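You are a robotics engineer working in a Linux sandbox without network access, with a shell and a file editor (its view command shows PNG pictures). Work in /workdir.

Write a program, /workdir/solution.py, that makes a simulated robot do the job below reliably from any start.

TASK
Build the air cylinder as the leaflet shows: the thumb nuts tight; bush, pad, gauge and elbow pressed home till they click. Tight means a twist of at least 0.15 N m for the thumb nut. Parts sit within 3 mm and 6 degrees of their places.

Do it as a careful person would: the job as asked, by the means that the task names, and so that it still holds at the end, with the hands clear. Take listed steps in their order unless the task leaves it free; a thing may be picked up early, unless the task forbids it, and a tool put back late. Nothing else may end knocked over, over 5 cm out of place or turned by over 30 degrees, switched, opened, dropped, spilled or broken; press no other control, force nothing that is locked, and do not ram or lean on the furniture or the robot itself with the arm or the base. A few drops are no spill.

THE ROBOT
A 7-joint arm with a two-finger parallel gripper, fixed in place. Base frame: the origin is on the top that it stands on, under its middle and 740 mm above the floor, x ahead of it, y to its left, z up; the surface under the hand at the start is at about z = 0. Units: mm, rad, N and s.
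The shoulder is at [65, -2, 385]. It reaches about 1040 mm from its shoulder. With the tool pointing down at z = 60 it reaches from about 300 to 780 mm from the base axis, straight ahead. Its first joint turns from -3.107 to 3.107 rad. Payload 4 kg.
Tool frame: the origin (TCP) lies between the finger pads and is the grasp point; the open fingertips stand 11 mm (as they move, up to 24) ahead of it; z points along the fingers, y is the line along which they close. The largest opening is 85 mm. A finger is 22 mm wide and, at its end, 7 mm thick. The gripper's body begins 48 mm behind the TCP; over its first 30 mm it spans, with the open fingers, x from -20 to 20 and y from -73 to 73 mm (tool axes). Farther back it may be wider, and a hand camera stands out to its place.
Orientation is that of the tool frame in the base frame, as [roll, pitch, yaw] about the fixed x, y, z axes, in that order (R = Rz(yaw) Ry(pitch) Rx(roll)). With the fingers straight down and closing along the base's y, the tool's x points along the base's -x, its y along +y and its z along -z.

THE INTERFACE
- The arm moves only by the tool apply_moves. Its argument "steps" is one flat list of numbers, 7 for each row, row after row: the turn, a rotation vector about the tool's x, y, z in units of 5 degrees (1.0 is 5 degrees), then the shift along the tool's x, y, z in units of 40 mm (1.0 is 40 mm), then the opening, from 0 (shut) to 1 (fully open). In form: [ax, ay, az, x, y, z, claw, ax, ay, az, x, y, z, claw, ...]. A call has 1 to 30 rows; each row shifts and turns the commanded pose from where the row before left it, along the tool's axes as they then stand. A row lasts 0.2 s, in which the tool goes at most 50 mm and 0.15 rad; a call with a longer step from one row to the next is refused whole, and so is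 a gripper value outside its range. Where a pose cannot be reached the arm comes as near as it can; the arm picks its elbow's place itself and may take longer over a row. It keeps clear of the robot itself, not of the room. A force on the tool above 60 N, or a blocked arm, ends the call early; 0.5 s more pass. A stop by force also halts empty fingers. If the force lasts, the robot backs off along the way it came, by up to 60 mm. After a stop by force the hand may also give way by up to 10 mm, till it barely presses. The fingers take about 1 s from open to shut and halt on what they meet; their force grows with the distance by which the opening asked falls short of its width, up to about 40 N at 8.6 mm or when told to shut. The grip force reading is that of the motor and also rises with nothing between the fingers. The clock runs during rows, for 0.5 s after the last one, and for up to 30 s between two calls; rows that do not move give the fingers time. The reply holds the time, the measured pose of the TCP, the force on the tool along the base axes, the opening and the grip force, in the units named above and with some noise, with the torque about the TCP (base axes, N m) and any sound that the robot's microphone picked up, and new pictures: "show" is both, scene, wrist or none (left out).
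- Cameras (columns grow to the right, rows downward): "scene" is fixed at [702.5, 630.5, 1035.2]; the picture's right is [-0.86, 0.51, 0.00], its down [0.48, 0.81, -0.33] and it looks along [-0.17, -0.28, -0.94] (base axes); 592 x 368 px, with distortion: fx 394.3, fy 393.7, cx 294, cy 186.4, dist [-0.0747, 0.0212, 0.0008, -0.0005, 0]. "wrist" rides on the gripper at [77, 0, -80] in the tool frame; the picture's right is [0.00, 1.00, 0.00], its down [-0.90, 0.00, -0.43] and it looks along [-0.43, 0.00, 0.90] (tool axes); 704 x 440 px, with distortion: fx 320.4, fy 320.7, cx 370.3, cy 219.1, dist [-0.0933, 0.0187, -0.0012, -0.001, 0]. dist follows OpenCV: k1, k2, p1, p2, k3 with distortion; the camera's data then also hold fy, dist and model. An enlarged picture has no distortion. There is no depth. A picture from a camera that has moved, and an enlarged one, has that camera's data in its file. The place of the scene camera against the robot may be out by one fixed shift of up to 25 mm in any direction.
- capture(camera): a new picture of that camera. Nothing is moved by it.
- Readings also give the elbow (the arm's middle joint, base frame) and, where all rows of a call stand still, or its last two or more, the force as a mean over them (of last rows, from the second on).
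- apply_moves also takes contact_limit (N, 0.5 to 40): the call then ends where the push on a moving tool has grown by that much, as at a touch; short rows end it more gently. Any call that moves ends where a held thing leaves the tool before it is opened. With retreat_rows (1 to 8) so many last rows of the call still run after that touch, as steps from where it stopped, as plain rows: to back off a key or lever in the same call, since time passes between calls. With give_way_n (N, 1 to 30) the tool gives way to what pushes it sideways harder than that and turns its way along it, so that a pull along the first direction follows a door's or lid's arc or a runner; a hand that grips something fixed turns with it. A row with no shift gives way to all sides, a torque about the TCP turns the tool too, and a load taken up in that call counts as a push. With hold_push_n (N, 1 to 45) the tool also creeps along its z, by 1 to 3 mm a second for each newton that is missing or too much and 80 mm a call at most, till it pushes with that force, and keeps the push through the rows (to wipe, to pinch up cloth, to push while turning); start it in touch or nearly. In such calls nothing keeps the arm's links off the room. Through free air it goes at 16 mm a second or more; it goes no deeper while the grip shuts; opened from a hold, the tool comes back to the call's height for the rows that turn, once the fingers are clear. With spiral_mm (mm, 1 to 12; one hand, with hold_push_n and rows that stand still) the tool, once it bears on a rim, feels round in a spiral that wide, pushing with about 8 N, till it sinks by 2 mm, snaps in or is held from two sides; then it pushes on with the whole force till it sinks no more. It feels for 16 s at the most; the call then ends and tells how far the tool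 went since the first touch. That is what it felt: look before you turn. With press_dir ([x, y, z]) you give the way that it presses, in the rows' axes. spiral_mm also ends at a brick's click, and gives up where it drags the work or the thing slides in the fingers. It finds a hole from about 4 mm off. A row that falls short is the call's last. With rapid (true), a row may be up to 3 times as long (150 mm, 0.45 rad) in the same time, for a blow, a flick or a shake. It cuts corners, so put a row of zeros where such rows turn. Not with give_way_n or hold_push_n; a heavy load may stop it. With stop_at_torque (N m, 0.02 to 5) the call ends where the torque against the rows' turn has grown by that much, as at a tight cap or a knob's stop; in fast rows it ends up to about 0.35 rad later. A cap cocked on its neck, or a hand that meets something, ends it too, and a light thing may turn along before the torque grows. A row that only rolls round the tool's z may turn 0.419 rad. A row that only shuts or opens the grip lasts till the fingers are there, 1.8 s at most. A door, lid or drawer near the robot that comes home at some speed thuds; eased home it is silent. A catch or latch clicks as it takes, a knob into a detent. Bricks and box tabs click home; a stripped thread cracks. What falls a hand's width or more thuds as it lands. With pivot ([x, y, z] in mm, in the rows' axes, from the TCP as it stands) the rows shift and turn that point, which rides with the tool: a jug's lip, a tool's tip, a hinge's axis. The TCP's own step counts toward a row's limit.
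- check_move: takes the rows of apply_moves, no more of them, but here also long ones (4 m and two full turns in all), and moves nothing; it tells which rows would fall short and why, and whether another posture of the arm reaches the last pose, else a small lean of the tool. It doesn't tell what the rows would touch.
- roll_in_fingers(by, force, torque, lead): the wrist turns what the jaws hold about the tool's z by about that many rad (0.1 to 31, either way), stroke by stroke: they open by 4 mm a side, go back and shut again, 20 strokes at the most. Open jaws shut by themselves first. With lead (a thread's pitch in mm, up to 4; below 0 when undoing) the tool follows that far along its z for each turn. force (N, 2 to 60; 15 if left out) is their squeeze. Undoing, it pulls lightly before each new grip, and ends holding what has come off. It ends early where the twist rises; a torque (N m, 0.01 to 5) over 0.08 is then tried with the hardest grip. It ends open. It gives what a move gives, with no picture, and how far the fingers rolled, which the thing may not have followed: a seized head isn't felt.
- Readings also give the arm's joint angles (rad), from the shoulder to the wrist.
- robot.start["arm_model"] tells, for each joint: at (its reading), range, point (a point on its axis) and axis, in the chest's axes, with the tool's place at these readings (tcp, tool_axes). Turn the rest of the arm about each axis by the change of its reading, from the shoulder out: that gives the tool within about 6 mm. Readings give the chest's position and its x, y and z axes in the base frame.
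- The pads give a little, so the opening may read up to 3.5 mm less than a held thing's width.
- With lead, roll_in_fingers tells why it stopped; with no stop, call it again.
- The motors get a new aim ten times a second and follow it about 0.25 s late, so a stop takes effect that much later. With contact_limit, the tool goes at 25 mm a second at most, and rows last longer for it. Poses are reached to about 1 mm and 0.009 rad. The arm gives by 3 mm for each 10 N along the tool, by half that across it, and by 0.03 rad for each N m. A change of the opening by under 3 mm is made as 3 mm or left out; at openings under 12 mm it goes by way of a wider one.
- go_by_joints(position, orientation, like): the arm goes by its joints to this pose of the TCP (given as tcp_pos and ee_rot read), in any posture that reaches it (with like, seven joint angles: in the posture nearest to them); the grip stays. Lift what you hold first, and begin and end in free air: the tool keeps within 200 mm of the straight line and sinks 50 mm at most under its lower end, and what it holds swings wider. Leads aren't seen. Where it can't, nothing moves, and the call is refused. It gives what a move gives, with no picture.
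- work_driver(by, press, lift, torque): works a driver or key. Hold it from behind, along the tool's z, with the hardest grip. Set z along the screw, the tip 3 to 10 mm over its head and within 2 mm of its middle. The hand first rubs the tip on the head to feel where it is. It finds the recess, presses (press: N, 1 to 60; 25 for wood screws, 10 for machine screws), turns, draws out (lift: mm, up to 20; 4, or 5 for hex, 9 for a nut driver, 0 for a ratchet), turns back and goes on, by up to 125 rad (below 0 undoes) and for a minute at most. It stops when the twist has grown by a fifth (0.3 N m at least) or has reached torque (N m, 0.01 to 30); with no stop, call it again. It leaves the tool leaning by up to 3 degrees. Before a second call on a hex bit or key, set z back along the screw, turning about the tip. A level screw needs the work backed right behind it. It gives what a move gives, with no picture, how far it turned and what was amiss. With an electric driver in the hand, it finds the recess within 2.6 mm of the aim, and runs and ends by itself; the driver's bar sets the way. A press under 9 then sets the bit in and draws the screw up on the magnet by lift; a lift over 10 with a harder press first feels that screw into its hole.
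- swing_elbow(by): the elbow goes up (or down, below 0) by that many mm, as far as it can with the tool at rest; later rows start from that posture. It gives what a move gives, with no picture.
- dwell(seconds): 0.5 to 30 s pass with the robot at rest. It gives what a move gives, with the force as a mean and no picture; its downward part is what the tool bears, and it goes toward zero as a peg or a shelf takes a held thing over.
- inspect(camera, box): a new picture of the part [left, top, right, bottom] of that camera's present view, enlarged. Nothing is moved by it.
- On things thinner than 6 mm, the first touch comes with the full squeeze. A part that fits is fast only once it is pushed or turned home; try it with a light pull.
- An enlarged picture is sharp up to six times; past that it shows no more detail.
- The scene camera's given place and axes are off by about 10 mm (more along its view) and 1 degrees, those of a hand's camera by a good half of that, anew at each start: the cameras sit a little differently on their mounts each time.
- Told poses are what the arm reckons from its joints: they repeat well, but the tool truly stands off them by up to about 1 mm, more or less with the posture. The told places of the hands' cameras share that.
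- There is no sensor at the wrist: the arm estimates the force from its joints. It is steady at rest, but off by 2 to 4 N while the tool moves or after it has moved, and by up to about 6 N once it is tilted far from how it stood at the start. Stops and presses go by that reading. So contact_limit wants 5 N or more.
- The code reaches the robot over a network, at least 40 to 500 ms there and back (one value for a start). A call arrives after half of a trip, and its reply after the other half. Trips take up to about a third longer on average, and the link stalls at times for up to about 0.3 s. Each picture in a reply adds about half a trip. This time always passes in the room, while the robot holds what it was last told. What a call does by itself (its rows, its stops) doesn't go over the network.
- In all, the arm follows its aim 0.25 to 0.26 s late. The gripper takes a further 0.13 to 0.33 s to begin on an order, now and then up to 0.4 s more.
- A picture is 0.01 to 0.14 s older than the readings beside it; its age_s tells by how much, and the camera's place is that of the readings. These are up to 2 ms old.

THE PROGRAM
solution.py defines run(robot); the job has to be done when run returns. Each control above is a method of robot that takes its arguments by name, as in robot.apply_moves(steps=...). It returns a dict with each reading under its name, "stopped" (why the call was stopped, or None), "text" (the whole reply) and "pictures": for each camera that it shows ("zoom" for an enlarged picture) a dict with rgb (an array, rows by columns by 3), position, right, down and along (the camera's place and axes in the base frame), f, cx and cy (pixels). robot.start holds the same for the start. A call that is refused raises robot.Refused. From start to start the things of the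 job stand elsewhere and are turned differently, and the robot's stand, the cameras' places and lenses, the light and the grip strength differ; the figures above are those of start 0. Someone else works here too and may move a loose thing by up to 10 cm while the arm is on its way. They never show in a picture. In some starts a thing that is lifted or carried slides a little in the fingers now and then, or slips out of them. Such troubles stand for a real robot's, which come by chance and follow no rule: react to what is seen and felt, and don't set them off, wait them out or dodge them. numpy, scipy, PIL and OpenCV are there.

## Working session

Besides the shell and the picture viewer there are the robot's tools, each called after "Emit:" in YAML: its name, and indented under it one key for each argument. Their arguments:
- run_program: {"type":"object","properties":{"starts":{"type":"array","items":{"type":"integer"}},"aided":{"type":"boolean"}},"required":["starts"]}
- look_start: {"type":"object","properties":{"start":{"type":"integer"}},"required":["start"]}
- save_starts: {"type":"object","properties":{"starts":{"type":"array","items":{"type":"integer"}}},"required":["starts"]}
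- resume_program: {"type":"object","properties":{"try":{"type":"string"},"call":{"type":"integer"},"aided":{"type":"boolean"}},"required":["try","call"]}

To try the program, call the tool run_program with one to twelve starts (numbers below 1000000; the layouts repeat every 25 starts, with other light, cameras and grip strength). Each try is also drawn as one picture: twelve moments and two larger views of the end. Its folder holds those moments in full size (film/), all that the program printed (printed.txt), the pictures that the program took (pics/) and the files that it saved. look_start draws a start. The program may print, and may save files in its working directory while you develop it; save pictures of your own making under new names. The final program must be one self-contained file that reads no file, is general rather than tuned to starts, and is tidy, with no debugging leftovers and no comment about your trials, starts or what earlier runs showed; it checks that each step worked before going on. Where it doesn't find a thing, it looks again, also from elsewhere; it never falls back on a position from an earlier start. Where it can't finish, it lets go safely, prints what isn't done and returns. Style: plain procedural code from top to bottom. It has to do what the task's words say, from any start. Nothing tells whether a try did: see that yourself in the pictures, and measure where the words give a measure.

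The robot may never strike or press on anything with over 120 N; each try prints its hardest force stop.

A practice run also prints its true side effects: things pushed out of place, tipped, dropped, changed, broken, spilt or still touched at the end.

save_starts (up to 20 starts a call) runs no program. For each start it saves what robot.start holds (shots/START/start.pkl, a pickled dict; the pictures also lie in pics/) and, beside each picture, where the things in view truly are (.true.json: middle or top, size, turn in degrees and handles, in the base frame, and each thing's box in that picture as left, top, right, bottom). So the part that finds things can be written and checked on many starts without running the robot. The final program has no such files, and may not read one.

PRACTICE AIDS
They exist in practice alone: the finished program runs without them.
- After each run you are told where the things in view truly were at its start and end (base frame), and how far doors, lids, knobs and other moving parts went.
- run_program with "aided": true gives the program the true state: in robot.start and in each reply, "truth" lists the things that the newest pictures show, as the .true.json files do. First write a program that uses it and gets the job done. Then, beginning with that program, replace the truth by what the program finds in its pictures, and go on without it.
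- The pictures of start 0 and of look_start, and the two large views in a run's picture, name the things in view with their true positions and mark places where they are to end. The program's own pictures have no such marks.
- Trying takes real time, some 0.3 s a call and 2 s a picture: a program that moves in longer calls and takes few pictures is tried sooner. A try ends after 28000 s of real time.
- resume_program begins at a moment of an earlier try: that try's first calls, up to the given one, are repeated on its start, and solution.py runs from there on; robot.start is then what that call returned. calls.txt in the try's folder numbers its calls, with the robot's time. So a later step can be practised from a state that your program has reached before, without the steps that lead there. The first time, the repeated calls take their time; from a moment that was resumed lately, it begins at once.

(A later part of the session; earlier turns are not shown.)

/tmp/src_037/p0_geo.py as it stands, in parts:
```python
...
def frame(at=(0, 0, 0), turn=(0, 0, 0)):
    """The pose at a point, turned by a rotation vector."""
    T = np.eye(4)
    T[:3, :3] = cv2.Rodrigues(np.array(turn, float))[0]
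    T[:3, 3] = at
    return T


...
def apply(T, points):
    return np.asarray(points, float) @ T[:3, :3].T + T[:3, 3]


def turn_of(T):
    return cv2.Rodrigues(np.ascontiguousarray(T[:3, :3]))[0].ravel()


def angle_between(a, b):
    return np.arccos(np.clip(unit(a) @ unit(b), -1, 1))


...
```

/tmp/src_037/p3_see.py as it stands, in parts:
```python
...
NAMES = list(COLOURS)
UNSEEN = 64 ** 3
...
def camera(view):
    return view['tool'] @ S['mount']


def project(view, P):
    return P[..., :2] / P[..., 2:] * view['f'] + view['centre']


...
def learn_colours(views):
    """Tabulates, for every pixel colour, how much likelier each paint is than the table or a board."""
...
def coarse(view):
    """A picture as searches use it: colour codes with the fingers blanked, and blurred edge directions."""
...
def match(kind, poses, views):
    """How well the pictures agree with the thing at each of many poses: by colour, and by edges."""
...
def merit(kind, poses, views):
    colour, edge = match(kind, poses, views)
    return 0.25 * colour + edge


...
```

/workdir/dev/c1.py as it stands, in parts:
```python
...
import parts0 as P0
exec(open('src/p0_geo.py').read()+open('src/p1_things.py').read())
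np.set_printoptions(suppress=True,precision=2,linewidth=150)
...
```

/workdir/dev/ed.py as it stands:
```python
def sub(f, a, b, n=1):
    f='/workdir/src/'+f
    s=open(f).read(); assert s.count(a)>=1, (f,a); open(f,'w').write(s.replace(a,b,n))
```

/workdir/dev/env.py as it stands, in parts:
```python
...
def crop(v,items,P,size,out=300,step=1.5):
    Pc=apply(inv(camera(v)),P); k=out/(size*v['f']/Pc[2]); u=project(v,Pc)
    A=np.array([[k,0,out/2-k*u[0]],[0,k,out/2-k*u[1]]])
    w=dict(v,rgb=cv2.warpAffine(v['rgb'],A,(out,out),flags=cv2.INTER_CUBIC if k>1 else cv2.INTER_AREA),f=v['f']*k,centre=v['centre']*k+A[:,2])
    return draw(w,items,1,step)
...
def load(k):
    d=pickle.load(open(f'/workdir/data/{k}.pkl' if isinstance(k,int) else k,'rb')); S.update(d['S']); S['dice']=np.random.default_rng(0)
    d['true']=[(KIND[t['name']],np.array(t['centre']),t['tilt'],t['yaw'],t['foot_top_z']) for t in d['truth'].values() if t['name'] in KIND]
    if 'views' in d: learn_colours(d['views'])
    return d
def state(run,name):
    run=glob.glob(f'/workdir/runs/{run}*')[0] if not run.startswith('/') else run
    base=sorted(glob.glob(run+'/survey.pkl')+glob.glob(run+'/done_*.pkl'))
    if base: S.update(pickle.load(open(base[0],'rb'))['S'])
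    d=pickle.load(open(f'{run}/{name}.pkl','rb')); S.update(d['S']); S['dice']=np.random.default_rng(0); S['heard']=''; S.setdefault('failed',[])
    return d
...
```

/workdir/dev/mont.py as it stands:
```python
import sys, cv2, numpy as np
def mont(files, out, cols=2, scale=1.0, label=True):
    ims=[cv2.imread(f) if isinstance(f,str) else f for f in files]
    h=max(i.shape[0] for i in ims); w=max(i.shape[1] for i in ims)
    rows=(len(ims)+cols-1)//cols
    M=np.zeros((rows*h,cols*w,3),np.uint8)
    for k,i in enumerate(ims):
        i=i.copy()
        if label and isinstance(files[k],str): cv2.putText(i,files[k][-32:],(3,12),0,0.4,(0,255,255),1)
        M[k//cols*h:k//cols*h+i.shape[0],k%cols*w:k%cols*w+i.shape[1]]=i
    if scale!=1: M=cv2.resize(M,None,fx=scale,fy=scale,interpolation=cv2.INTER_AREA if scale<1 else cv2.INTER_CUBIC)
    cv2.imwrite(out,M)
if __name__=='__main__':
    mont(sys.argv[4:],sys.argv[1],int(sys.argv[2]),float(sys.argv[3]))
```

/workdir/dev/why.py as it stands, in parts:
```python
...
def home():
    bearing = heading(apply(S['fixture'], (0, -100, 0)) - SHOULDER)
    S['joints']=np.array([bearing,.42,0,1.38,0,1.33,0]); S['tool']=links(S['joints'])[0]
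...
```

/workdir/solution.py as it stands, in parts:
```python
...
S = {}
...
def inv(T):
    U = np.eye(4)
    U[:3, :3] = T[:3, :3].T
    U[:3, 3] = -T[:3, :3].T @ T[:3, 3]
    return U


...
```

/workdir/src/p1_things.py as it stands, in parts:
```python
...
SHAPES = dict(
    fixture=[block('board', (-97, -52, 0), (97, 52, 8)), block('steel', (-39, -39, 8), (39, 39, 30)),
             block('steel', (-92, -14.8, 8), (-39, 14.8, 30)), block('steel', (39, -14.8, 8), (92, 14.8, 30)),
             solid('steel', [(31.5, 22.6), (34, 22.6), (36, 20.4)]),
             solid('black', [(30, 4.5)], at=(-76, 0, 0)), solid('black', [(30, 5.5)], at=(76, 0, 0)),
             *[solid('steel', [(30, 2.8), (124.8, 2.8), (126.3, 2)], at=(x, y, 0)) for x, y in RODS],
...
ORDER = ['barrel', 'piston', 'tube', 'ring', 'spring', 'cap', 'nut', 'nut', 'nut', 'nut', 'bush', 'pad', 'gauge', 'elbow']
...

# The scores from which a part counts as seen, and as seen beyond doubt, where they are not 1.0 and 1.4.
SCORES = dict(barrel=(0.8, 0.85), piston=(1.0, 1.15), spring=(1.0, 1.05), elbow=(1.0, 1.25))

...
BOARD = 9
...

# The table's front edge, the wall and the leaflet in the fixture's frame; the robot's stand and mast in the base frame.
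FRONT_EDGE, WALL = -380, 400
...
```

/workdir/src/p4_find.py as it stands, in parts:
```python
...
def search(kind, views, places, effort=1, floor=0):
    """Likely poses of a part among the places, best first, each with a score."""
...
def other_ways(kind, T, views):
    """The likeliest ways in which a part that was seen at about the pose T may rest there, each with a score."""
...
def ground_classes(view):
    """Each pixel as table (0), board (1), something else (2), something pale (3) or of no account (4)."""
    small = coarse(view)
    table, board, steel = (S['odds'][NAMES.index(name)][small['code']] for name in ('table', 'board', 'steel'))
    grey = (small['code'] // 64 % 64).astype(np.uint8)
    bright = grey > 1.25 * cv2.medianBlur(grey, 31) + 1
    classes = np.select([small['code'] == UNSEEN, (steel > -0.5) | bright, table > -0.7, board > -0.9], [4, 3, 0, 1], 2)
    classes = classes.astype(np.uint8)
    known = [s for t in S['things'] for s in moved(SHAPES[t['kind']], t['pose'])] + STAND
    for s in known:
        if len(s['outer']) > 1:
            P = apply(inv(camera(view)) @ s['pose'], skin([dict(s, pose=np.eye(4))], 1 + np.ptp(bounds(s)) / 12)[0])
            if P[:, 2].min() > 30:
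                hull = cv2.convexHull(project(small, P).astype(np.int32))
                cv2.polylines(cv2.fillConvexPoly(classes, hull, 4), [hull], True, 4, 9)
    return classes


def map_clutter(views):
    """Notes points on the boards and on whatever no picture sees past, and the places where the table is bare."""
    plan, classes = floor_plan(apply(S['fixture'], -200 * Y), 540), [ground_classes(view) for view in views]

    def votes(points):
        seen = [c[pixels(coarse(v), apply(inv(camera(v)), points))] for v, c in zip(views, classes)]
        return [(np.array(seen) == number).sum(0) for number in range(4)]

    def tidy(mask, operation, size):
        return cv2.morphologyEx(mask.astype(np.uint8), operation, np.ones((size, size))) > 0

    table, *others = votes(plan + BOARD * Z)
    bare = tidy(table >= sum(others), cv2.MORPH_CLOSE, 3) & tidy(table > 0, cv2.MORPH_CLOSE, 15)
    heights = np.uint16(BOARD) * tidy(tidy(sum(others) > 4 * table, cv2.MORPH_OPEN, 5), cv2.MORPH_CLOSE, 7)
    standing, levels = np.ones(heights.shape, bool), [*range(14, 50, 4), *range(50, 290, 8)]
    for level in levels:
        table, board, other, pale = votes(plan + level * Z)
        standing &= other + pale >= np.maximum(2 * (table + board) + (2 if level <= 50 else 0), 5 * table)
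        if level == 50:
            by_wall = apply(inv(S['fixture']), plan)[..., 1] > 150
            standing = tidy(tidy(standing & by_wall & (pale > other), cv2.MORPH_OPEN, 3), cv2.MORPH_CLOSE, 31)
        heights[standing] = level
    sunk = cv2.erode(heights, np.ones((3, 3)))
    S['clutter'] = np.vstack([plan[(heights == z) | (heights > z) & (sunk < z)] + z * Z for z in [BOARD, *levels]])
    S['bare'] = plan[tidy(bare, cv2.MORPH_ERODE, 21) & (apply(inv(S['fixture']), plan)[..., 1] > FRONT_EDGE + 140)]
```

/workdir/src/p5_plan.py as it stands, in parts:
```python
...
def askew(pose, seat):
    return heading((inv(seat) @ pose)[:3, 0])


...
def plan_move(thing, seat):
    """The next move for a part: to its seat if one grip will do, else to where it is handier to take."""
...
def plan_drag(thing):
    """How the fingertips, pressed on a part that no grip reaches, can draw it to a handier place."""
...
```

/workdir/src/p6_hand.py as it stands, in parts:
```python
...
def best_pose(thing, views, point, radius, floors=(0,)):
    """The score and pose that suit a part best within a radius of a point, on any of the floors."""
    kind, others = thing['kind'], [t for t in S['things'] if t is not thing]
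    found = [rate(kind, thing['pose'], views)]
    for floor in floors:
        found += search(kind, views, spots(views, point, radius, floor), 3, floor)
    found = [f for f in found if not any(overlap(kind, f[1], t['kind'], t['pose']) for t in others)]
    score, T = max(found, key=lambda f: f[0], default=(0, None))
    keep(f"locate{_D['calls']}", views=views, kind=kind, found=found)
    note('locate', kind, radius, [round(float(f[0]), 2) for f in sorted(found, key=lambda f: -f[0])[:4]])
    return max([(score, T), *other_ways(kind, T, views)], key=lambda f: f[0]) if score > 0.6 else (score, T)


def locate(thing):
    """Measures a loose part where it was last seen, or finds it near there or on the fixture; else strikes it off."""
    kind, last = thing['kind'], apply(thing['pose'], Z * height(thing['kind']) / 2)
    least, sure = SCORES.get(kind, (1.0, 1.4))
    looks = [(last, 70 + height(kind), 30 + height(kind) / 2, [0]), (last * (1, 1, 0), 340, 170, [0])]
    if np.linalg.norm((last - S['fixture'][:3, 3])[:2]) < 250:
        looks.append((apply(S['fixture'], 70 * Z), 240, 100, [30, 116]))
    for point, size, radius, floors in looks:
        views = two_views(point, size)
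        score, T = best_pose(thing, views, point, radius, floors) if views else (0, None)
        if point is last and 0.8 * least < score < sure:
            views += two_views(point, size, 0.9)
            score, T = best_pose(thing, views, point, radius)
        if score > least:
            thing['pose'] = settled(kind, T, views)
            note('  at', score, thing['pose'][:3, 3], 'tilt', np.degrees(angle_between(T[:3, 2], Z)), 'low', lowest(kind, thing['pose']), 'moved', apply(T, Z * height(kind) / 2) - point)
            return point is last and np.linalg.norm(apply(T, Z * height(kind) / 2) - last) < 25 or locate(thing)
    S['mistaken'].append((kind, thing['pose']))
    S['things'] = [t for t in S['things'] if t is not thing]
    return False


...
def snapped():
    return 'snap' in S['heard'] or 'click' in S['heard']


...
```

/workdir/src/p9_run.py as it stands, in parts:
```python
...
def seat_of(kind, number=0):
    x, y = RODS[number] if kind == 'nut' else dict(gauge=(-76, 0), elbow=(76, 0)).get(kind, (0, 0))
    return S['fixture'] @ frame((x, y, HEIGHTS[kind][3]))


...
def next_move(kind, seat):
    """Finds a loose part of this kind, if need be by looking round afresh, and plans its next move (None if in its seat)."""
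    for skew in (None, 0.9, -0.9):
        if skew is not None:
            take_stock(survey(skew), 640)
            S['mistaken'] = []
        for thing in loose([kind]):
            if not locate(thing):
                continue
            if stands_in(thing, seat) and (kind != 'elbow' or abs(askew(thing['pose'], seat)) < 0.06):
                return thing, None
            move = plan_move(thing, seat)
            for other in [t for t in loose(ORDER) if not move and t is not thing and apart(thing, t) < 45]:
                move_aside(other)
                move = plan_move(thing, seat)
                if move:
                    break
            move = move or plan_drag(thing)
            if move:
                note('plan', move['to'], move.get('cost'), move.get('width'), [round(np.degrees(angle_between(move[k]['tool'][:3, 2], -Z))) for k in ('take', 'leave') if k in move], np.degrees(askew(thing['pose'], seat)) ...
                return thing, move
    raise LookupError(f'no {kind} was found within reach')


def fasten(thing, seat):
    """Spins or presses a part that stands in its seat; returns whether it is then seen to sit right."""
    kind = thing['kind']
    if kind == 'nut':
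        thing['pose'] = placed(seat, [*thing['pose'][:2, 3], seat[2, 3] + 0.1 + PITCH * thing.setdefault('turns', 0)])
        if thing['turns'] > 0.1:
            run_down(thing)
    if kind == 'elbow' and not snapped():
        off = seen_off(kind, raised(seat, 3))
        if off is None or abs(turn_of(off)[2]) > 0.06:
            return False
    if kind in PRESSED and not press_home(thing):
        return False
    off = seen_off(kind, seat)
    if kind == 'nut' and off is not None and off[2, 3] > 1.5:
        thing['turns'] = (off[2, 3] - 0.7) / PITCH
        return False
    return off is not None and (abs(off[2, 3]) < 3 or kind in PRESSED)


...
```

View /tmp/p.png

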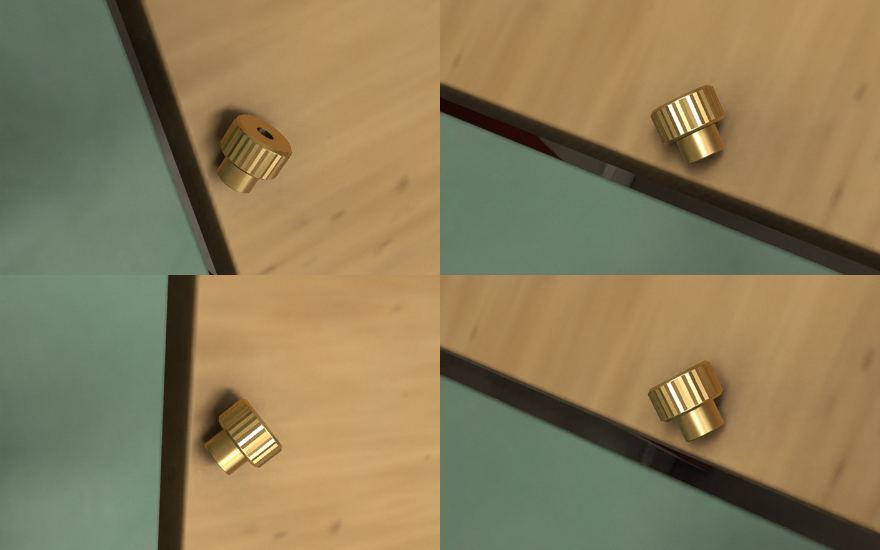

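```bash
cd /workdir && cat > /tmp/e.py <<'E'
exec(open('/workdir/dev/env.py').read()); exec(open('/workdir/dev/why.py').read())
d=state('039_start257','survey'); 
base=sorted(glob.glob('/workdir/runs/039_start257/done_*.pkl'),key=os.path.getmtime)[-1]; S.update(pickle.load(open(base,'rb'))['S'])
d=pickle.load(open('/workdir/runs/039_start257/locate517.pkl','rb')); S.update(d['S'])
views=d['views']; print(len(views),[(round(f[0],2),f[1][:3,3].round(),round(np.degrees(angle_between(f[1][:3,2],Z)))) for f in d['found']])
T=max(d['found'],key=lambda f:f[0])[1]
ow=other_ways('nut',T,views)
for s,U in ow: print(round(s,2),apply(U,10*Z).round(),round(np.degrees(angle_between(U[:3,2],Z))),[round(float(x[0]),2) for x in match('nut',U[None],views)])
T0=frame((873,-308,10))@frame(-10*Z)
ow=other_ways('nut',T0,views); print()
for s,U in ow: print(round(s,2),apply(U,10*Z).round(),round(np.degrees(angle_between(U[:3,2],Z))),[round(float(x[0]),2) for x in match('nut',U[None],views)])
U=max(ow[2:6],key=lambda f:f[0])[1]
cv2.imwrite('/tmp/p.png',np.hstack([crop(v,[(SHAPES['nut'],U)],apply(U,10*Z),60) for v in views]))
P=S['clutter']; k=np.linalg.norm(P[:,:2]-(873,-308),axis=1)<40; print(np.unique(P[k,2].round(),return_counts=True), apply(inv(S['fixture']),(873,-308,0)))
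th=dict(kind='nut',pose=U,fitted=False); S['things']=[t for t in S['things'] if t['fitted'] or t['kind']!='nut']+[th]; home()
m=plan_move(th,seat_of('nut',3)); print(m and (m['to'],m['cost']))
S['clutter']=P[~k]
m=plan_move(th,seat_of('nut',3)); print(m and (m['to'],m['cost']))
E
python3 /tmp/e.py; sed -n 60,149p src/p3_see.py
```

```text
4 [(np.float64(0.91), array([ 873., -297.,   19.]), 173), (np.float64(0.94), array([ 874., -294.,   20.]), 162), (np.float64(0.84), array([ 876., -311.,   18.]), 126), (np.float64(0.81), array([ 874., -315.,   10.]), 80), (np.float64(0.71), array([ 879., -300.,   -1.]), 27), (np.float64(0.6), array([ 870., -300.,   -1.]), 20), (np.float64(0.48), array([ 855., -323.,   27.]), 112), (np.float64(0.37), array([ 906., -280.,   13.]), 109), (np.float64(0.36), array([ 842., -327.,   21.]), 156), (np.float64(0.34), array([ 848., -342.,    9.]), 96), (np.float64(0.13), array([ 899., -273.,   -3.]), 19), (np.float64(0.11), array([ 899., -267.,   18.]), 154)]
0.35 [ 875. -298.    4.] 6 [0.8, 0.19]
0.28 [ 876. -297.    4.] 5 [0.73, 0.22]
0.93 [ 874. -300.    9.] 74 [0.55, 0.31]
0.96 [ 874. -301.   10.] 65 [0.56, 0.29]
0.69 [ 876. -300.    8.] 95 [0.69, 0.27]
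0.84 [ 876. -299.   10.] 92 [0.76, 0.26]
0.98 [ 874. -299.   10.] 178 [0.74, 0.18]
1.01 [ 875. -298.   11.] 176 [0.82, 0.2]

0.61 [ 872. -302.    6.] 5 [0.62, 0.24]
0.7 [ 871. -302.    6.] 3 [0.68, 0.22]
1.33 [ 873. -308.   10.] 67 [0.33, 0.39]
1.26 [ 873. -308.   10.] 67 [0.29, 0.39]
0.9 [ 874. -302.    9.] 90 [0.51, 0.28]
0.52 [ 874. -300.    5.] 90 [0.57, 0.26]
0.81 [ 875. -300.    7.] 179 [0.84, 0.2]
0.87 [ 875. -301.    8.] 177 [0.68, 0.21]
(array([ 9., 14., 18., 22., 26., 30., 34., 38., 42., 46.]), array([ 16,  18,  18,  18,  18,  18,  18,  18,  18, 268])) [414.2  122.54   0.19]
None
None
        for T, _ in sorted(poses, key=lambda c: abs(c[1] - roll) + angle_between(c[0][:3, 2], -Z)):
            if clearance(T, boxes, points) > 25:
                tries += 1
                if tries == 7 and 'fixture' in S:
                    straighten_arm()
                if tries > 20 or travel(T, rest=2):
                    return tries <= 20
    return False


def learn_colours(views):
    """Tabulates, for every pixel colour, how much likelier each paint is than the table or a board."""
    rgb = np.vstack([v['rgb'][::3, ::3].reshape(-1, 3) for v in views]) + 8.0
    hue = np.log(rgb[:, [0, 2]] / rgb[:, 1:2])
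    green = (hue.sum(1) < -0.19) & (hue[:, 0] < 0.04) & (hue[:, 1] > -0.45) & (rgb[:, 1] > 50)
    if green.mean() < 0.03:
        return False
    levels = np.arange(64) * 4 + 9.5
    c = np.log(np.stack(np.meshgrid(levels, levels, levels, indexing='ij'), -1).reshape(-1, 3)
               / np.median(rgb[green], 0)).astype(np.float32)
    c = np.c_[c[:, 0] - c[:, 1], c[:, 2] - c[:, 1], c.max(1)]
    likely = {name: np.exp(-0.5 * (((c - mean) / spread_) ** 2).sum(1)) / np.prod(spread_)
              for name, (mean, spread_) in COLOURS.items()}
    ground = (likely['table'] + likely['board']) / 2 + 4
    odds = np.array([np.log((likely[name] + 0.15 * ground) / ground).clip(None, 2.5) for name in NAMES])
    S['odds'] = np.c_[odds, np.zeros(len(NAMES))].astype(np.float16)
    return True


def hand_shape(view):
    return moved([block('black', *box) for box in hand_boxes(view['width'])[:10]], view['tool'])


def coarse(view):
    """A picture as searches use it: colour codes with the fingers blanked, and blurred edge directions."""
    if 'coarse' not in view:
        shrink = min(1.0, 2.0 / view['scale'])
        rgb = cv2.resize(view['rgb'], None, fx=shrink, fy=shrink, interpolation=cv2.INTER_AREA)
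        small = dict(f=view['f'] * shrink, centre=(view['centre'] + 0.5) * shrink - 0.5)
        smooth = cv2.GaussianBlur(rgb.astype(np.float32), (0, 0), 0.7)
        code = (smooth / 4).astype(np.int32) @ np.array([4096, 64, 1], np.int32)
        dx, dy = (cv2.Sobel(np.log(smooth + 25), -1, *d) / 8 for d in ((1, 0), (0, 1)))
        edges = np.stack([(dx * dx - dy * dy).sum(2), 2 * (dx * dy).sum(2)], -1)
        edges /= np.linalg.norm(edges, axis=2, keepdims=True) + 0.002
        blank = np.zeros(code.shape, np.uint8)
        for box in hand_boxes(view['width'])[:8]:
            P = apply(inv(S['mount']), list(itertools.product(*(box + [[-2], [2]]).T)))
            P[:, 2] = P[:, 2].clip(5)
            cv2.fillConvexPoly(blank, cv2.convexHull(project(small, P).astype(np.int32)), 1)
        blank[[0, -1]], blank[:, [0, -1]] = 1, 1
        code[blank > 0], edges[blank > 0] = UNSEEN, 0
        view['coarse'] = dict(small, code=code, edges=cv2.GaussianBlur(edges, (0, 0), 1.3).astype(np.float16))
    return view['coarse']


def pixels(small, P):
    """Rows and columns of points in the camera's frame; what falls outside lands on the blank border."""
    rows, columns = small['code'].shape
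    depth = small['f'] / P[..., 2].clip(1)
    return ((P[..., 1] * depth + small['centre'][1] + 0.5).clip(0, rows - 1).astype(np.int32),
            (P[..., 0] * depth + small['centre'][0] + 0.5).clip(0, columns - 1).astype(np.int32))


# ---------------------------------------------------------------- matching shapes to pictures

def sphere(count):
    z, a = 1 - (2 * np.arange(count) + 1) / count, np.arange(count) * 2.39996
    return np.c_[np.sqrt(1 - z * z) * np.cos(a), np.sqrt(1 - z * z) * np.sin(a), z]


ASPECTS = sphere(240)


def aspect(kind, number):
    """Samples of what a thing shows from one side: surface point, paint, edge point and direction, point beside it."""
    if ('skin', kind) not in S:
        S['skin', kind] = skin(SHAPES[kind], 4 if kind == 'fixture' else 2)
    if ('aspect', kind, number) not in S:
        shape, eye, count = SHAPES[kind], 600 * ASPECTS[number], 160 if kind == 'fixture' else 56
        points, normals, owner = S['skin', kind]
        share = (normals @ ASPECTS[number]).clip(0)
        share[share > 0] *= ~hidden(shape, (points + 0.2 * normals)[share > 0], eye)
        picks = np.searchsorted(np.cumsum(share) / share.sum(), (np.arange(count) + 0.5) / count)
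        edge, along = outline(shape, eye, 2)
        k = np.linspace(0, len(edge) - 1, count).astype(int)
        paints = [NAMES.index(shape[i]['colour']) for i in owner[picks]]
        flat = swing(Z, ASPECTS[number])[:3, :3]
        round_about = points[picks, None] + np.vstack([r * circle(7) for r in (5, 9, 14)]) @ flat.T
        apart = cKDTree(points @ flat[:, :2]).query(round_about @ flat[:, :2])[0]
        beside = round_about[np.arange(count), abs(apart - 4.5).argmin(1)]
```

View /tmp/p.png

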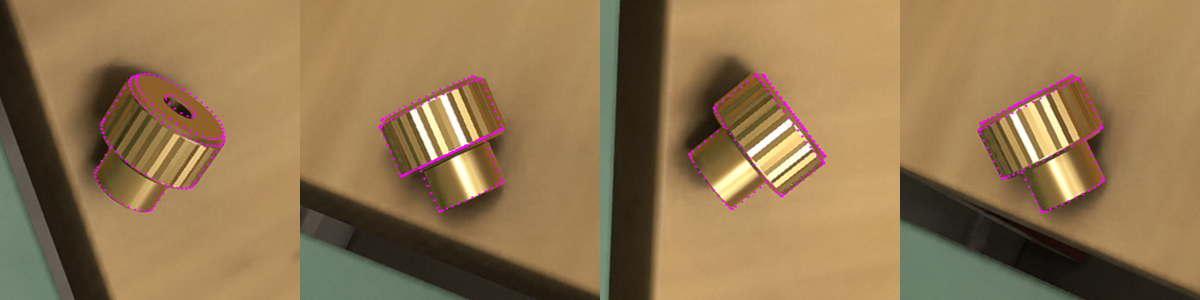

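```bash
cd /workdir && sed -n 1,59p src/p3_see.py; cat > /tmp/e.py <<'E'
exec(open('/workdir/dev/env.py').read())
ims=[]
for run in sorted(glob.glob('/workdir/runs/039*')):
    d=state(run,'survey')
    xs,ys=np.arange(-640,640,4.),np.arange(430,-420,-4.)
    plan=apply(S['fixture'],np.stack(np.meshgrid(xs,ys,0),-1)[:,:,0])
    acc=[]
    for v in d['views']:
        C=apply(inv(camera(v)),plan); uv=project(v,C.reshape(-1,3)).reshape(*plan.shape[:2],2).astype(np.float32)
        im=cv2.remap(v['rgb'].astype(np.float32),uv,None,cv2.INTER_LINEAR,borderValue=(np.nan,)*3); im[C[...,2]<50]=np.nan; acc.append(im)
    m=np.nan_to_num(np.nanmedian(acc,0)).astype(np.uint8)[...,::-1].copy(); cv2.putText(m,run[-3:],(4,14),0,.5,(0,255,255),1); ims.append(cv2.resize(m,None,fx=1.4,fy=1.4))
mont(ims,'/tmp/p.png',4)
E
python3 /tmp/e.py 2>/dev/null
```

```text
# ---------------------------------------------------------------- pictures

# Mean and spread of log(red / green), log(blue / green) and log(brightness), all taken against the table's green.
COLOURS = dict(
    table=[(0, 0, -0.05), (0.04, 0.04, 0.28)], board=[(0.25, 0.14, -0.13), (0.04, 0.04, 0.2)],
    steel=[(0.2, 0.05, 0.3), (0.06, 0.06, 0.35)], white=[(0.18, 0.12, 0.72), (0.05, 0.05, 0.18)],
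    black=[(0.18, 0.03, -0.75), (0.08, 0.09, 0.42)], blue=[(-0.17, 0.6, 0), (0.12, 0.15, 0.42)],
    orange=[(0.73, -0.54, 0.42), (0.12, 0.2, 0.35)], red=[(1.02, 0, 0.2), (0.24, 0.08, 0.4)],
    brass=[(0.32, -0.34, 0), (0.13, 0.18, 0.6)], glass=[(0.08, 0.12, -0.05), (0.06, 0.045, 0.2)],
    wire=[(0.18, 0.06, 0.14), (0.05, 0.06, 0.3)])
NAMES = list(COLOURS)
UNSEEN = 64 ** 3
SIGHT = np.array([0, -0.2, 0.98])


def camera_pose(shot):
    u, _, v = np.linalg.svd(np.c_[shot['right'], shot['down'], shot['along']])
    T = np.eye(4)
    T[:3, :3], T[:3, 3] = u @ v, shot['position']
    return T


def camera(view):
    return view['tool'] @ S['mount']


def project(view, P):
    return P[..., :2] / P[..., 2:] * view['f'] + view['centre']


def picture(point, size):
    """An enlarged picture, about size mm high, round a point."""
    lens, P = S['lens'], apply(inv(S['tool'] @ S['mount']), point)
    x = P[:2] / P[2]
    u, v = x * (1 + lens['dist'][0] * (x @ x) + lens['dist'][1] * (x @ x) ** 2) * lens['f'] + (lens['cx'], lens['cy'])
    rows, columns = lens['rgb'].shape[:2]
    high = np.clip(size * lens['f'] / P[2], rows / 6, rows)
    wide = high * columns / rows
    left, top = np.clip(u - wide / 2, 0, columns - wide), np.clip(v - high / 2, 0, rows - high)
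    shot = call('inspect', camera='wrist', box=[int(n) for n in (left, top, left + wide, top + high)])['pictures']['zoom']
    return dict(tool=camera_pose(shot) @ inv(S['told mount']), rgb=shot['rgb'], f=shot['f'],
                centre=np.array([shot['cx'], shot['cy']]), scale=shot['f'] / P[2], width=S['width'])


def look_from(point, wish, distance, roll=None):
    """Puts the camera about that far from the point, as near to the wished direction and wrist roll as it can."""
    roll = 0.7 * S['joints'][6] if roll is None else roll
    sight = S['mount'][:3, :3] @ unit(SIGHT)
    ways = [unit(wish)] + [np.sin(a) * out + np.cos(a) * Z for a in (0.12, 0.3, 0.5, 0.7, 0.9) for out in circle(12)]
    choices = sorted(itertools.product(ways, (1, 1.25, 1.6)), key=lambda c: angle_between(c[0], wish) + c[1])
    boxes, points, tries = load_boxes(), obstacles(point), 0
    for way, farther in choices:
        eye = point + way * distance * farther
        ray = placed(swing(Z, -way), eye)
        if gap(ray, np.array([[(-5, -5, 0), (5, 5, distance * farther - 70)]]), points) < 3:
            continue
        poses = [swing(-Z, -way) @ spin(Z, yaw) @ DOWN @ swing(sight, Z) for yaw in np.arange(16) * PI / 8]
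        poses = [placed(R, eye - R[:3, :3] @ S['mount'][:3, 3]) for R in poses]
        poses = [(T, r) for T, strain, r in zip(poses, *postures(poses)) if strain < 0.1 and abs(r) < 2.8]
```

View /tmp/p.png

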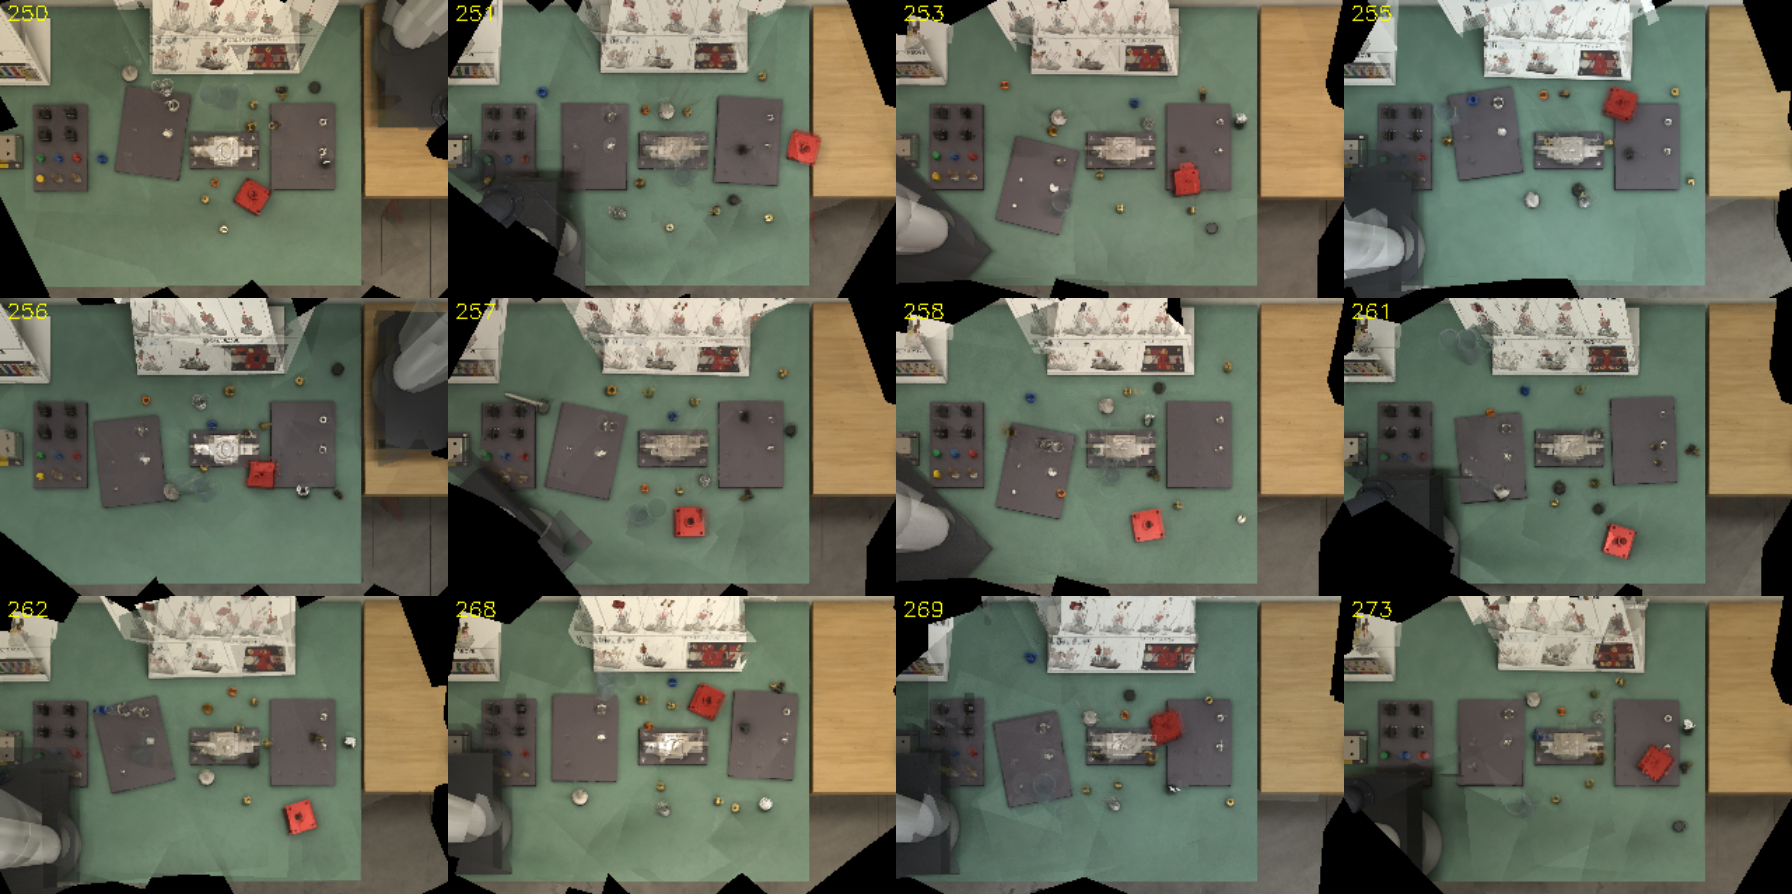

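```bash
cd /workdir && cat > /tmp/e.py <<'E'
exec(open('/workdir/dev/env.py').read())
for run in sorted(glob.glob('/workdir/runs/039*')):
    d=state(run,'survey'); views=d['views']
    rgb = np.vstack([v['rgb'][::3, ::3].reshape(-1, 3) for v in views]) + 8.0
    hue = np.log(rgb[:, [0, 2]] / rgb[:, 1:2])
    green = (hue.sum(1) < -0.19) & (hue[:, 0] < 0.04) & (hue[:, 1] > -0.45) & (rgb[:, 1] > 50)
    g=np.median(rgb[green],0)
    P=apply(S['fixture'],np.array([(x,y,0) for x in range(410,500,6) for y in range(-110,40,6)],float)); out=[]
    for v in views:
        C=apply(inv(camera(v)),P); uv=project(v,C).astype(int); k=(C[:,2]>50)&(uv>0).all(1)&(uv<(700,300)).all(1)
        out.append(v['rgb'][uv[k,1],uv[k,0]]+8.)
    c=np.log(np.vstack(out)/g); c=np.c_[c[:,0]-c[:,1],c[:,2]-c[:,1],c.max(1)]
    print(run[-3:],np.percentile(c,[10,50,90],axis=0).T.round(2).tolist())
E
python3 /tmp/e.py; grep -h "check elbow" runs/03[5679]*/log.txt | awk '{print}' | tail -5; python3 - <<'E'
import glob,re,numpy as np
out=[]
for run in sorted(glob.glob('/workdir/runs/03[5679]*')):
    y=[]
    for l in open(run+'/log.txt'):
        m=re.search(r'check elbow.*\[([^\]]*)\]$',l.strip())
        if m: y.append(float(m.group(1).split()[2]))
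    out.append(y)
print(out)
E
```

```text
250 [[0.36, 0.37, 0.38], [-0.25, -0.21, -0.2], [0.52, 0.58, 0.59]]
251 [[0.35, 0.36, 0.38], [-0.23, -0.19, -0.15], [0.51, 0.6, 0.68]]
253 [[0.35, 0.36, 0.37], [-0.24, -0.21, -0.19], [0.5, 0.57, 0.64]]
255 [[0.36, 0.37, 0.38], [-0.24, -0.21, -0.18], [0.51, 0.55, 0.59]]
256 [[0.18, 0.36, 0.39], [-0.23, -0.18, 0.15], [-0.68, 0.16, 0.57]]
257 [[0.35, 0.36, 0.37], [-0.25, -0.21, -0.18], [0.49, 0.55, 0.59]]
258 [[0.36, 0.37, 0.39], [-0.24, -0.21, -0.18], [0.53, 0.57, 0.63]]
261 [[0.35, 0.36, 0.38], [-0.25, -0.22, -0.18], [0.49, 0.58, 0.71]]
262 [[0.35, 0.37, 0.38], [-0.24, -0.21, -0.19], [0.48, 0.53, 0.59]]
268 [[0.35, 0.36, 0.38], [-0.24, -0.21, -0.18], [0.51, 0.56, 0.59]]
269 [[0.36, 0.37, 0.39], [-0.26, -0.22, -0.19], [0.53, 0.58, 0.62]]
273 [[0.36, 0.37, 0.38], [-0.24, -0.21, -0.19], [0.51, 0.58, 0.62]]
[905 1872s] check elbow 2 1.62 [-0.2  0.3 -1.7] [ 0.4 -0.1  0.6]
[917 1892s] check elbow 2 1.61 [0.  0.1 0.2] [0.2 0.3 0.4]
[825 1785s] check elbow 2 1.64 [ 0.3  0.2 -1.4] [ 0.3  0.2 -4. ]
[852 1825s] check elbow 2 1.61 [ 0.5  0.3 -0.8] [ 0.1  0.1 -1. ]
[862 1847s] check elbow 2 1.62 [-0.   0.4  0.8] [ 0.2  0.2 -0.9]
[[2.5, 2.5], [], [], [-4.8, -0.1, -0.1], [], [], [-5.8, -0.8, -1.4], [], [1.6, 2.0], [0.3], [-3.3, -3.7], [-4.2, -0.1, -0.2], [-3.2, -3.3], [0.1, 0.5], [-1.5, -1.6], [], [0.4], [], [], [0.5, 0.7], [-0.2], [-0.1, -0.1], [-3.3], [], [0.4, 1.2], [-3.0, -2.5], [], [0.1, 1.2], [-6.5, -0.7, -0.8], [], [4.3, 3.6, -2.6, -3.0], [], [8.0, 3.4, 4.9], [-5.0, 1.3, 1.3], [-0.0, -0.4], [-2.6, -2.5], [0.4, -0.2], [], [0.2, 0.4], [-4.4, 0.6, 0.3], [0.7, 0.8], [-1.9, -1.9], [0.6, 0.4], [-4.0, -1.0, -0.9]]
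```

```bash
cd /workdir && python3 - <<'E'
exec(open('/workdir/dev/ed.py').read())
sub('p3_see.py',"wire=[(0.18, 0.06, 0.14), (0.05, 0.06, 0.3)])","wire=[(0.18, 0.06, 0.14), (0.05, 0.06, 0.3)], wood=[(0.365, -0.21, 0.55), (0.025, 0.04, 0.15)])")
sub('p4_find.py','''    """Each pixel as table (0), board (1), something else (2), something pale (3) or of no account (4)."""
    small = coarse(view)
    table, board, steel = (S['odds'][NAMES.index(name)][small['code']] for name in ('table', 'board', 'steel'))
''','''    """Each pixel as table (0), wooden top (1), board (2), something else (3), something pale (4) or of no account (5)."""
    small = coarse(view)
    table, wood, board, steel = (S['odds'][NAMES.index(name)][small['code']] for name in ('table', 'wood', 'board', 'steel'))
''')
sub('p4_find.py','''    classes = np.select([small['code'] == UNSEEN, (steel > -0.5) | bright, table > -0.7, board > -0.9], [4, 3, 0, 1], 2)
    classes = classes.astype(np.uint8)
''','''    tests = [small['code'] == UNSEEN, (steel > -0.5) | bright, table > -0.7, board > -0.9, wood > 1]
    classes = np.select(tests, [5, 4, 0, 2, 1], 3).astype(np.uint8)
''')
sub('p4_find.py',"cv2.fillConvexPoly(classes, hull, 4), [hull], True, 4, 9)","cv2.fillConvexPoly(classes, hull, 5), [hull], True, 5, 9)")
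sub('p4_find.py',"for number in range(4)]","for number in range(5)]")
sub('p4_find.py','''    table, *others = votes(plan + BOARD * Z)
    bare = tidy(table >= sum(others), cv2.MORPH_CLOSE, 3) & tidy(table > 0, cv2.MORPH_CLOSE, 15)
    heights = np.uint16(BOARD) * tidy(tidy(sum(others) > 4 * table, cv2.MORPH_OPEN, 5), cv2.MORPH_CLOSE, 7)
''','''    table, wood, *others = votes(plan + BOARD * Z)
    bare = tidy(table >= wood + sum(others), cv2.MORPH_CLOSE, 3) & tidy(table > 0, cv2.MORPH_CLOSE, 15)
    heights = np.uint16(BOARD) * tidy(tidy(sum(others) > 4 * (table + wood), cv2.MORPH_OPEN, 5), cv2.MORPH_CLOSE, 7)
''')
sub('p4_find.py','''        table, board, other, pale = votes(plan + level * Z)
        standing &= other + pale >= np.maximum(2 * (table + board) + (2 if level <= 50 else 0), 5 * table)
''','''        table, wood, board, other, pale = votes(plan + level * Z)
        standing &= other + pale >= np.maximum(2 * (table + wood + board) + (2 if level <= 50 else 0), 5 * (table + wood))
''')
sub('p6_hand.py','''    score, T = max(found, key=lambda f: f[0], default=(0, None))
''','''    found.sort(key=lambda f: -f[0])
''')
sub('p6_hand.py','''    return max([(score, T), *other_ways(kind, T, views)], key=lambda f: f[0]) if score > 0.6 else (score, T)
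''','''    for score, T in found[:4]:
        if score > 0.6 and (T is found[0][1] or max(f[0] for f in found) < sure):
            found += other_ways(kind, T, views)
    return max(found, key=lambda f: f[0], default=(0, None))
''')
sub('p6_hand.py','''    kind, others = thing['kind'], [t for t in S['things'] if t is not thing]
    found = [rate''','''    kind, others = thing['kind'], [t for t in S['things'] if t is not thing]
    sure = SCORES[kind][1]
    found = [rate''')
sub('p6_hand.py',"SCORES.get(kind, (1.0, 1.4))","SCORES[kind]")
sub('p1_things.py','''# The scores from which a part counts as seen, and as seen beyond doubt, where they are not 1.0 and 1.4.
SCORES = dict(barrel=(0.8, 0.85), piston=(1.0, 1.15), spring=(1.0, 1.05), elbow=(1.0, 1.25))''','''# The scores from which a part counts as seen, and as seen beyond doubt.
SCORES = dict(dict.fromkeys(ORDER, (1.0, 1.4)), barrel=(0.8, 0.85), piston=(1.0, 1.15), spring=(1.0, 1.05), elbow=(1.0, 1.25))''')
sub('p1_things.py','''# The table's front edge''','''# How far (rad) the elbow's outlet may point off the front when it is pressed home.
ASKEW = 0.05

# The table's front edge''')
sub('p9_run.py',"(kind != 'elbow' or abs(askew(thing['pose'], seat)) < 0.06)","(kind != 'elbow' or snapped() or abs(askew(thing['pose'], seat)) < 0.8 * ASKEW)")
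sub('p9_run.py',"abs(turn_of(off)[2]) > 0.06","abs(turn_of(off)[2]) > ASKEW")
E
cat > /tmp/e.py <<'E'
exec(open('/workdir/dev/env.py').read()); exec(open('/workdir/dev/why.py').read())
def keep(*a,**k): pass
_D=dict(calls=0)
d0=state('039_start257','survey'); 
base=sorted(glob.glob('/workdir/runs/039_start257/done_*.pkl'),key=os.path.getmtime)[-1]; S.update(pickle.load(open(base,'rb'))['S'])
learn_colours(d0['views'])
for n in (411,454,458,462,466,513,517):
    d=pickle.load(open(f'/workdir/runs/039_start257/locate{n}.pkl','rb')); S.update(d['S']); t0=time.time()
    th=[t for t in S['things'] if t['kind']=='nut' and not t['fitted']][0]
    s,U=best_pose(th,d['views'],apply(th['pose'],10*Z),170 if n in(411,458) else 40)
    print(n,apply(th['pose'],10*Z).round(),round(s,2),apply(U,10*Z).round(),round(np.degrees(angle_between(U[:3,2],Z))),round(time.time()-t0,1))
    if s>1.2: best=U
things=S['things']; S['things']=d0['S']['things']; map_clutter(d0['views']); S['things']=things
th['pose']=best; home()
P=S['clutter']; k=np.linalg.norm(P[:,:2]-(873,-308),axis=1)<40; print(np.unique(P[k,2].round(),return_counts=True))
m=plan_move(th,seat_of('nut',3)); print(m and (m['to'],m['cost']))
if not m: m=plan_drag(th); print(m and m['shift']@S['fixture'][:3,:3])
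ims=[]
for run in sorted(glob.glob('/workdir/runs/039*'))[:6]:
    d=state(run,'survey'); old=S['clutter']; learn_colours(d['views']); map_clutter(d['views']); row=[]
    for P in (old,S['clutter']):
        P=apply(inv(S['fixture']),P); im=np.zeros((200,280),np.uint8); P=P[np.argsort(P[:,2])]
        im[((400-P[:,1])/4).round().astype(int),((P[:,0]+560)/4).round().astype(int)]=(60+P[:,2]*3).clip(0,255); row.append(im)
    ims.append(cv2.cvtColor(np.hstack(row),cv2.COLOR_GRAY2BGR))
mont(ims,'/tmp/p.png',3)
E
python3 /tmp/e.py
```

```text
411 [ 789. -160.   10.] 0.96 [ 864. -291.    7.] 64 2.5
454 [ 753. -421.   20.] 0.71 [ 795. -380.   22.] 103 1.6
458 [ 753. -421.   20.] 1.04 [ 874. -302.    9.] 176 2.4
462 [ 874. -302.   11.] 1.05 [ 873. -299.   13.] 178 2.1
466 [ 874. -302.   11.] 1.01 [ 873. -297.   22.] 173 4.3
513 [ 874. -297.    9.] 1.0 [ 874. -299.   11.] 175 2.2
517 [ 874. -297.    9.] 1.05 [ 874. -299.    9.] 179 4.3Traceback (most recent call last):
  File "/tmp/e.py", line 14, in <module>
    th['pose']=best; home()
               ^^^^
NameError: name 'best' is not defined
```

View /tmp/p.png

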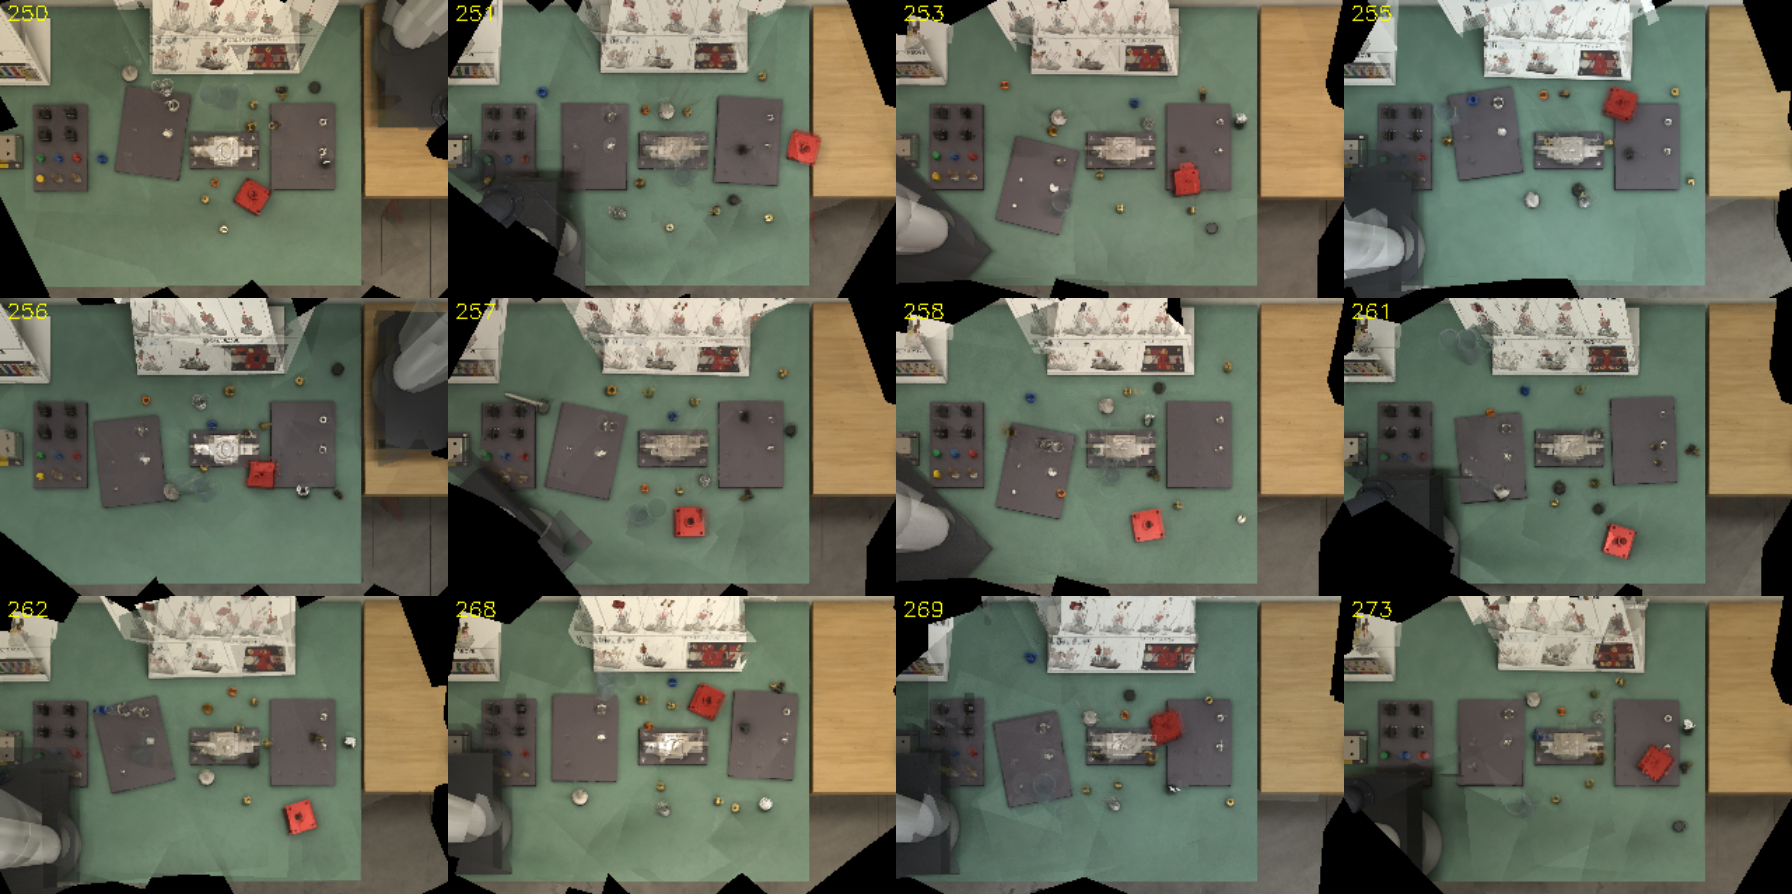

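```bash
cd /workdir && python3 - <<'E'
exec(open('/workdir/dev/ed.py').read())
sub('p3_see.py','''    S['odds'] = np.c_''','''    odds[NAMES.index('brass'), likely['wood'] > 800] = 0
    S['odds'] = np.c_''')
sub('p3_see.py',"wood=[(0.365, -0.21, 0.55), (0.025, 0.04, 0.15)]","wood=[(0.365, -0.21, 0.55), (0.022, 0.035, 0.13)]")
E
sed -i 's/^    if s>1.2: best=U/    if s>1.2: best=U/' /tmp/e.py; python3 /tmp/e.py; cat > /tmp/f.py <<'E'
exec(open('/workdir/dev/env.py').read())
out=[]
for run in sorted(glob.glob('/workdir/runs/039*')):
    d0=state(run,'survey'); old=S['odds']; learn_colours(d0['views']); new=S['odds']
    for f in glob.glob(run+'/locate*.pkl'):
        d=pickle.load(open(f,'rb'))
        if d['kind'] in('nut','bush','gauge','elbow') and d['found']:
            s,T=max(d['found'],key=lambda f:f[0]); S['mount']=d['S']['mount']
            if s>1.2:
                S['odds']=old; a=merit(d['kind'],T[None],d['views'])[0]; S['odds']=new; b=merit(d['kind'],T[None],d['views'])[0]; out.append((s,b-a))
out=np.array(out); print(len(out),np.percentile(out[:,1],[0,5,25,50,100]),np.percentile(out.sum(1),[0,5,25,50,100]))
E
python3 /tmp/f.py
```

```text
411 [ 789. -160.   10.] 1.16 [ 875. -305.   12.] 175 2.6
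454 [ 753. -421.   20.] 0.63 [ 755. -404.    9.] 95 0.7
458 [ 753. -421.   20.] 1.2 [ 872. -308.   15.] 172 2.5
462 [ 874. -302.   11.] 1.29 [ 876. -307.   10.] 173 2.3
466 [ 874. -302.   11.] 1.44 [ 873. -308.   10.] 67 1.9
513 [ 874. -297.    9.] 1.45 [ 873. -308.   10.] 67 0.8
517 [ 874. -297.    9.] 1.52 [ 873. -308.   10.] 67 1.7
(array([ 9., 14., 18., 22.]), array([15, 15, 14, 12]))
('bench', np.float64(4.0507419949895285))
142 [-0.02 -0.01 -0.    0.    0.  ] [1.2  1.43 1.6  1.7  2.  ]
```

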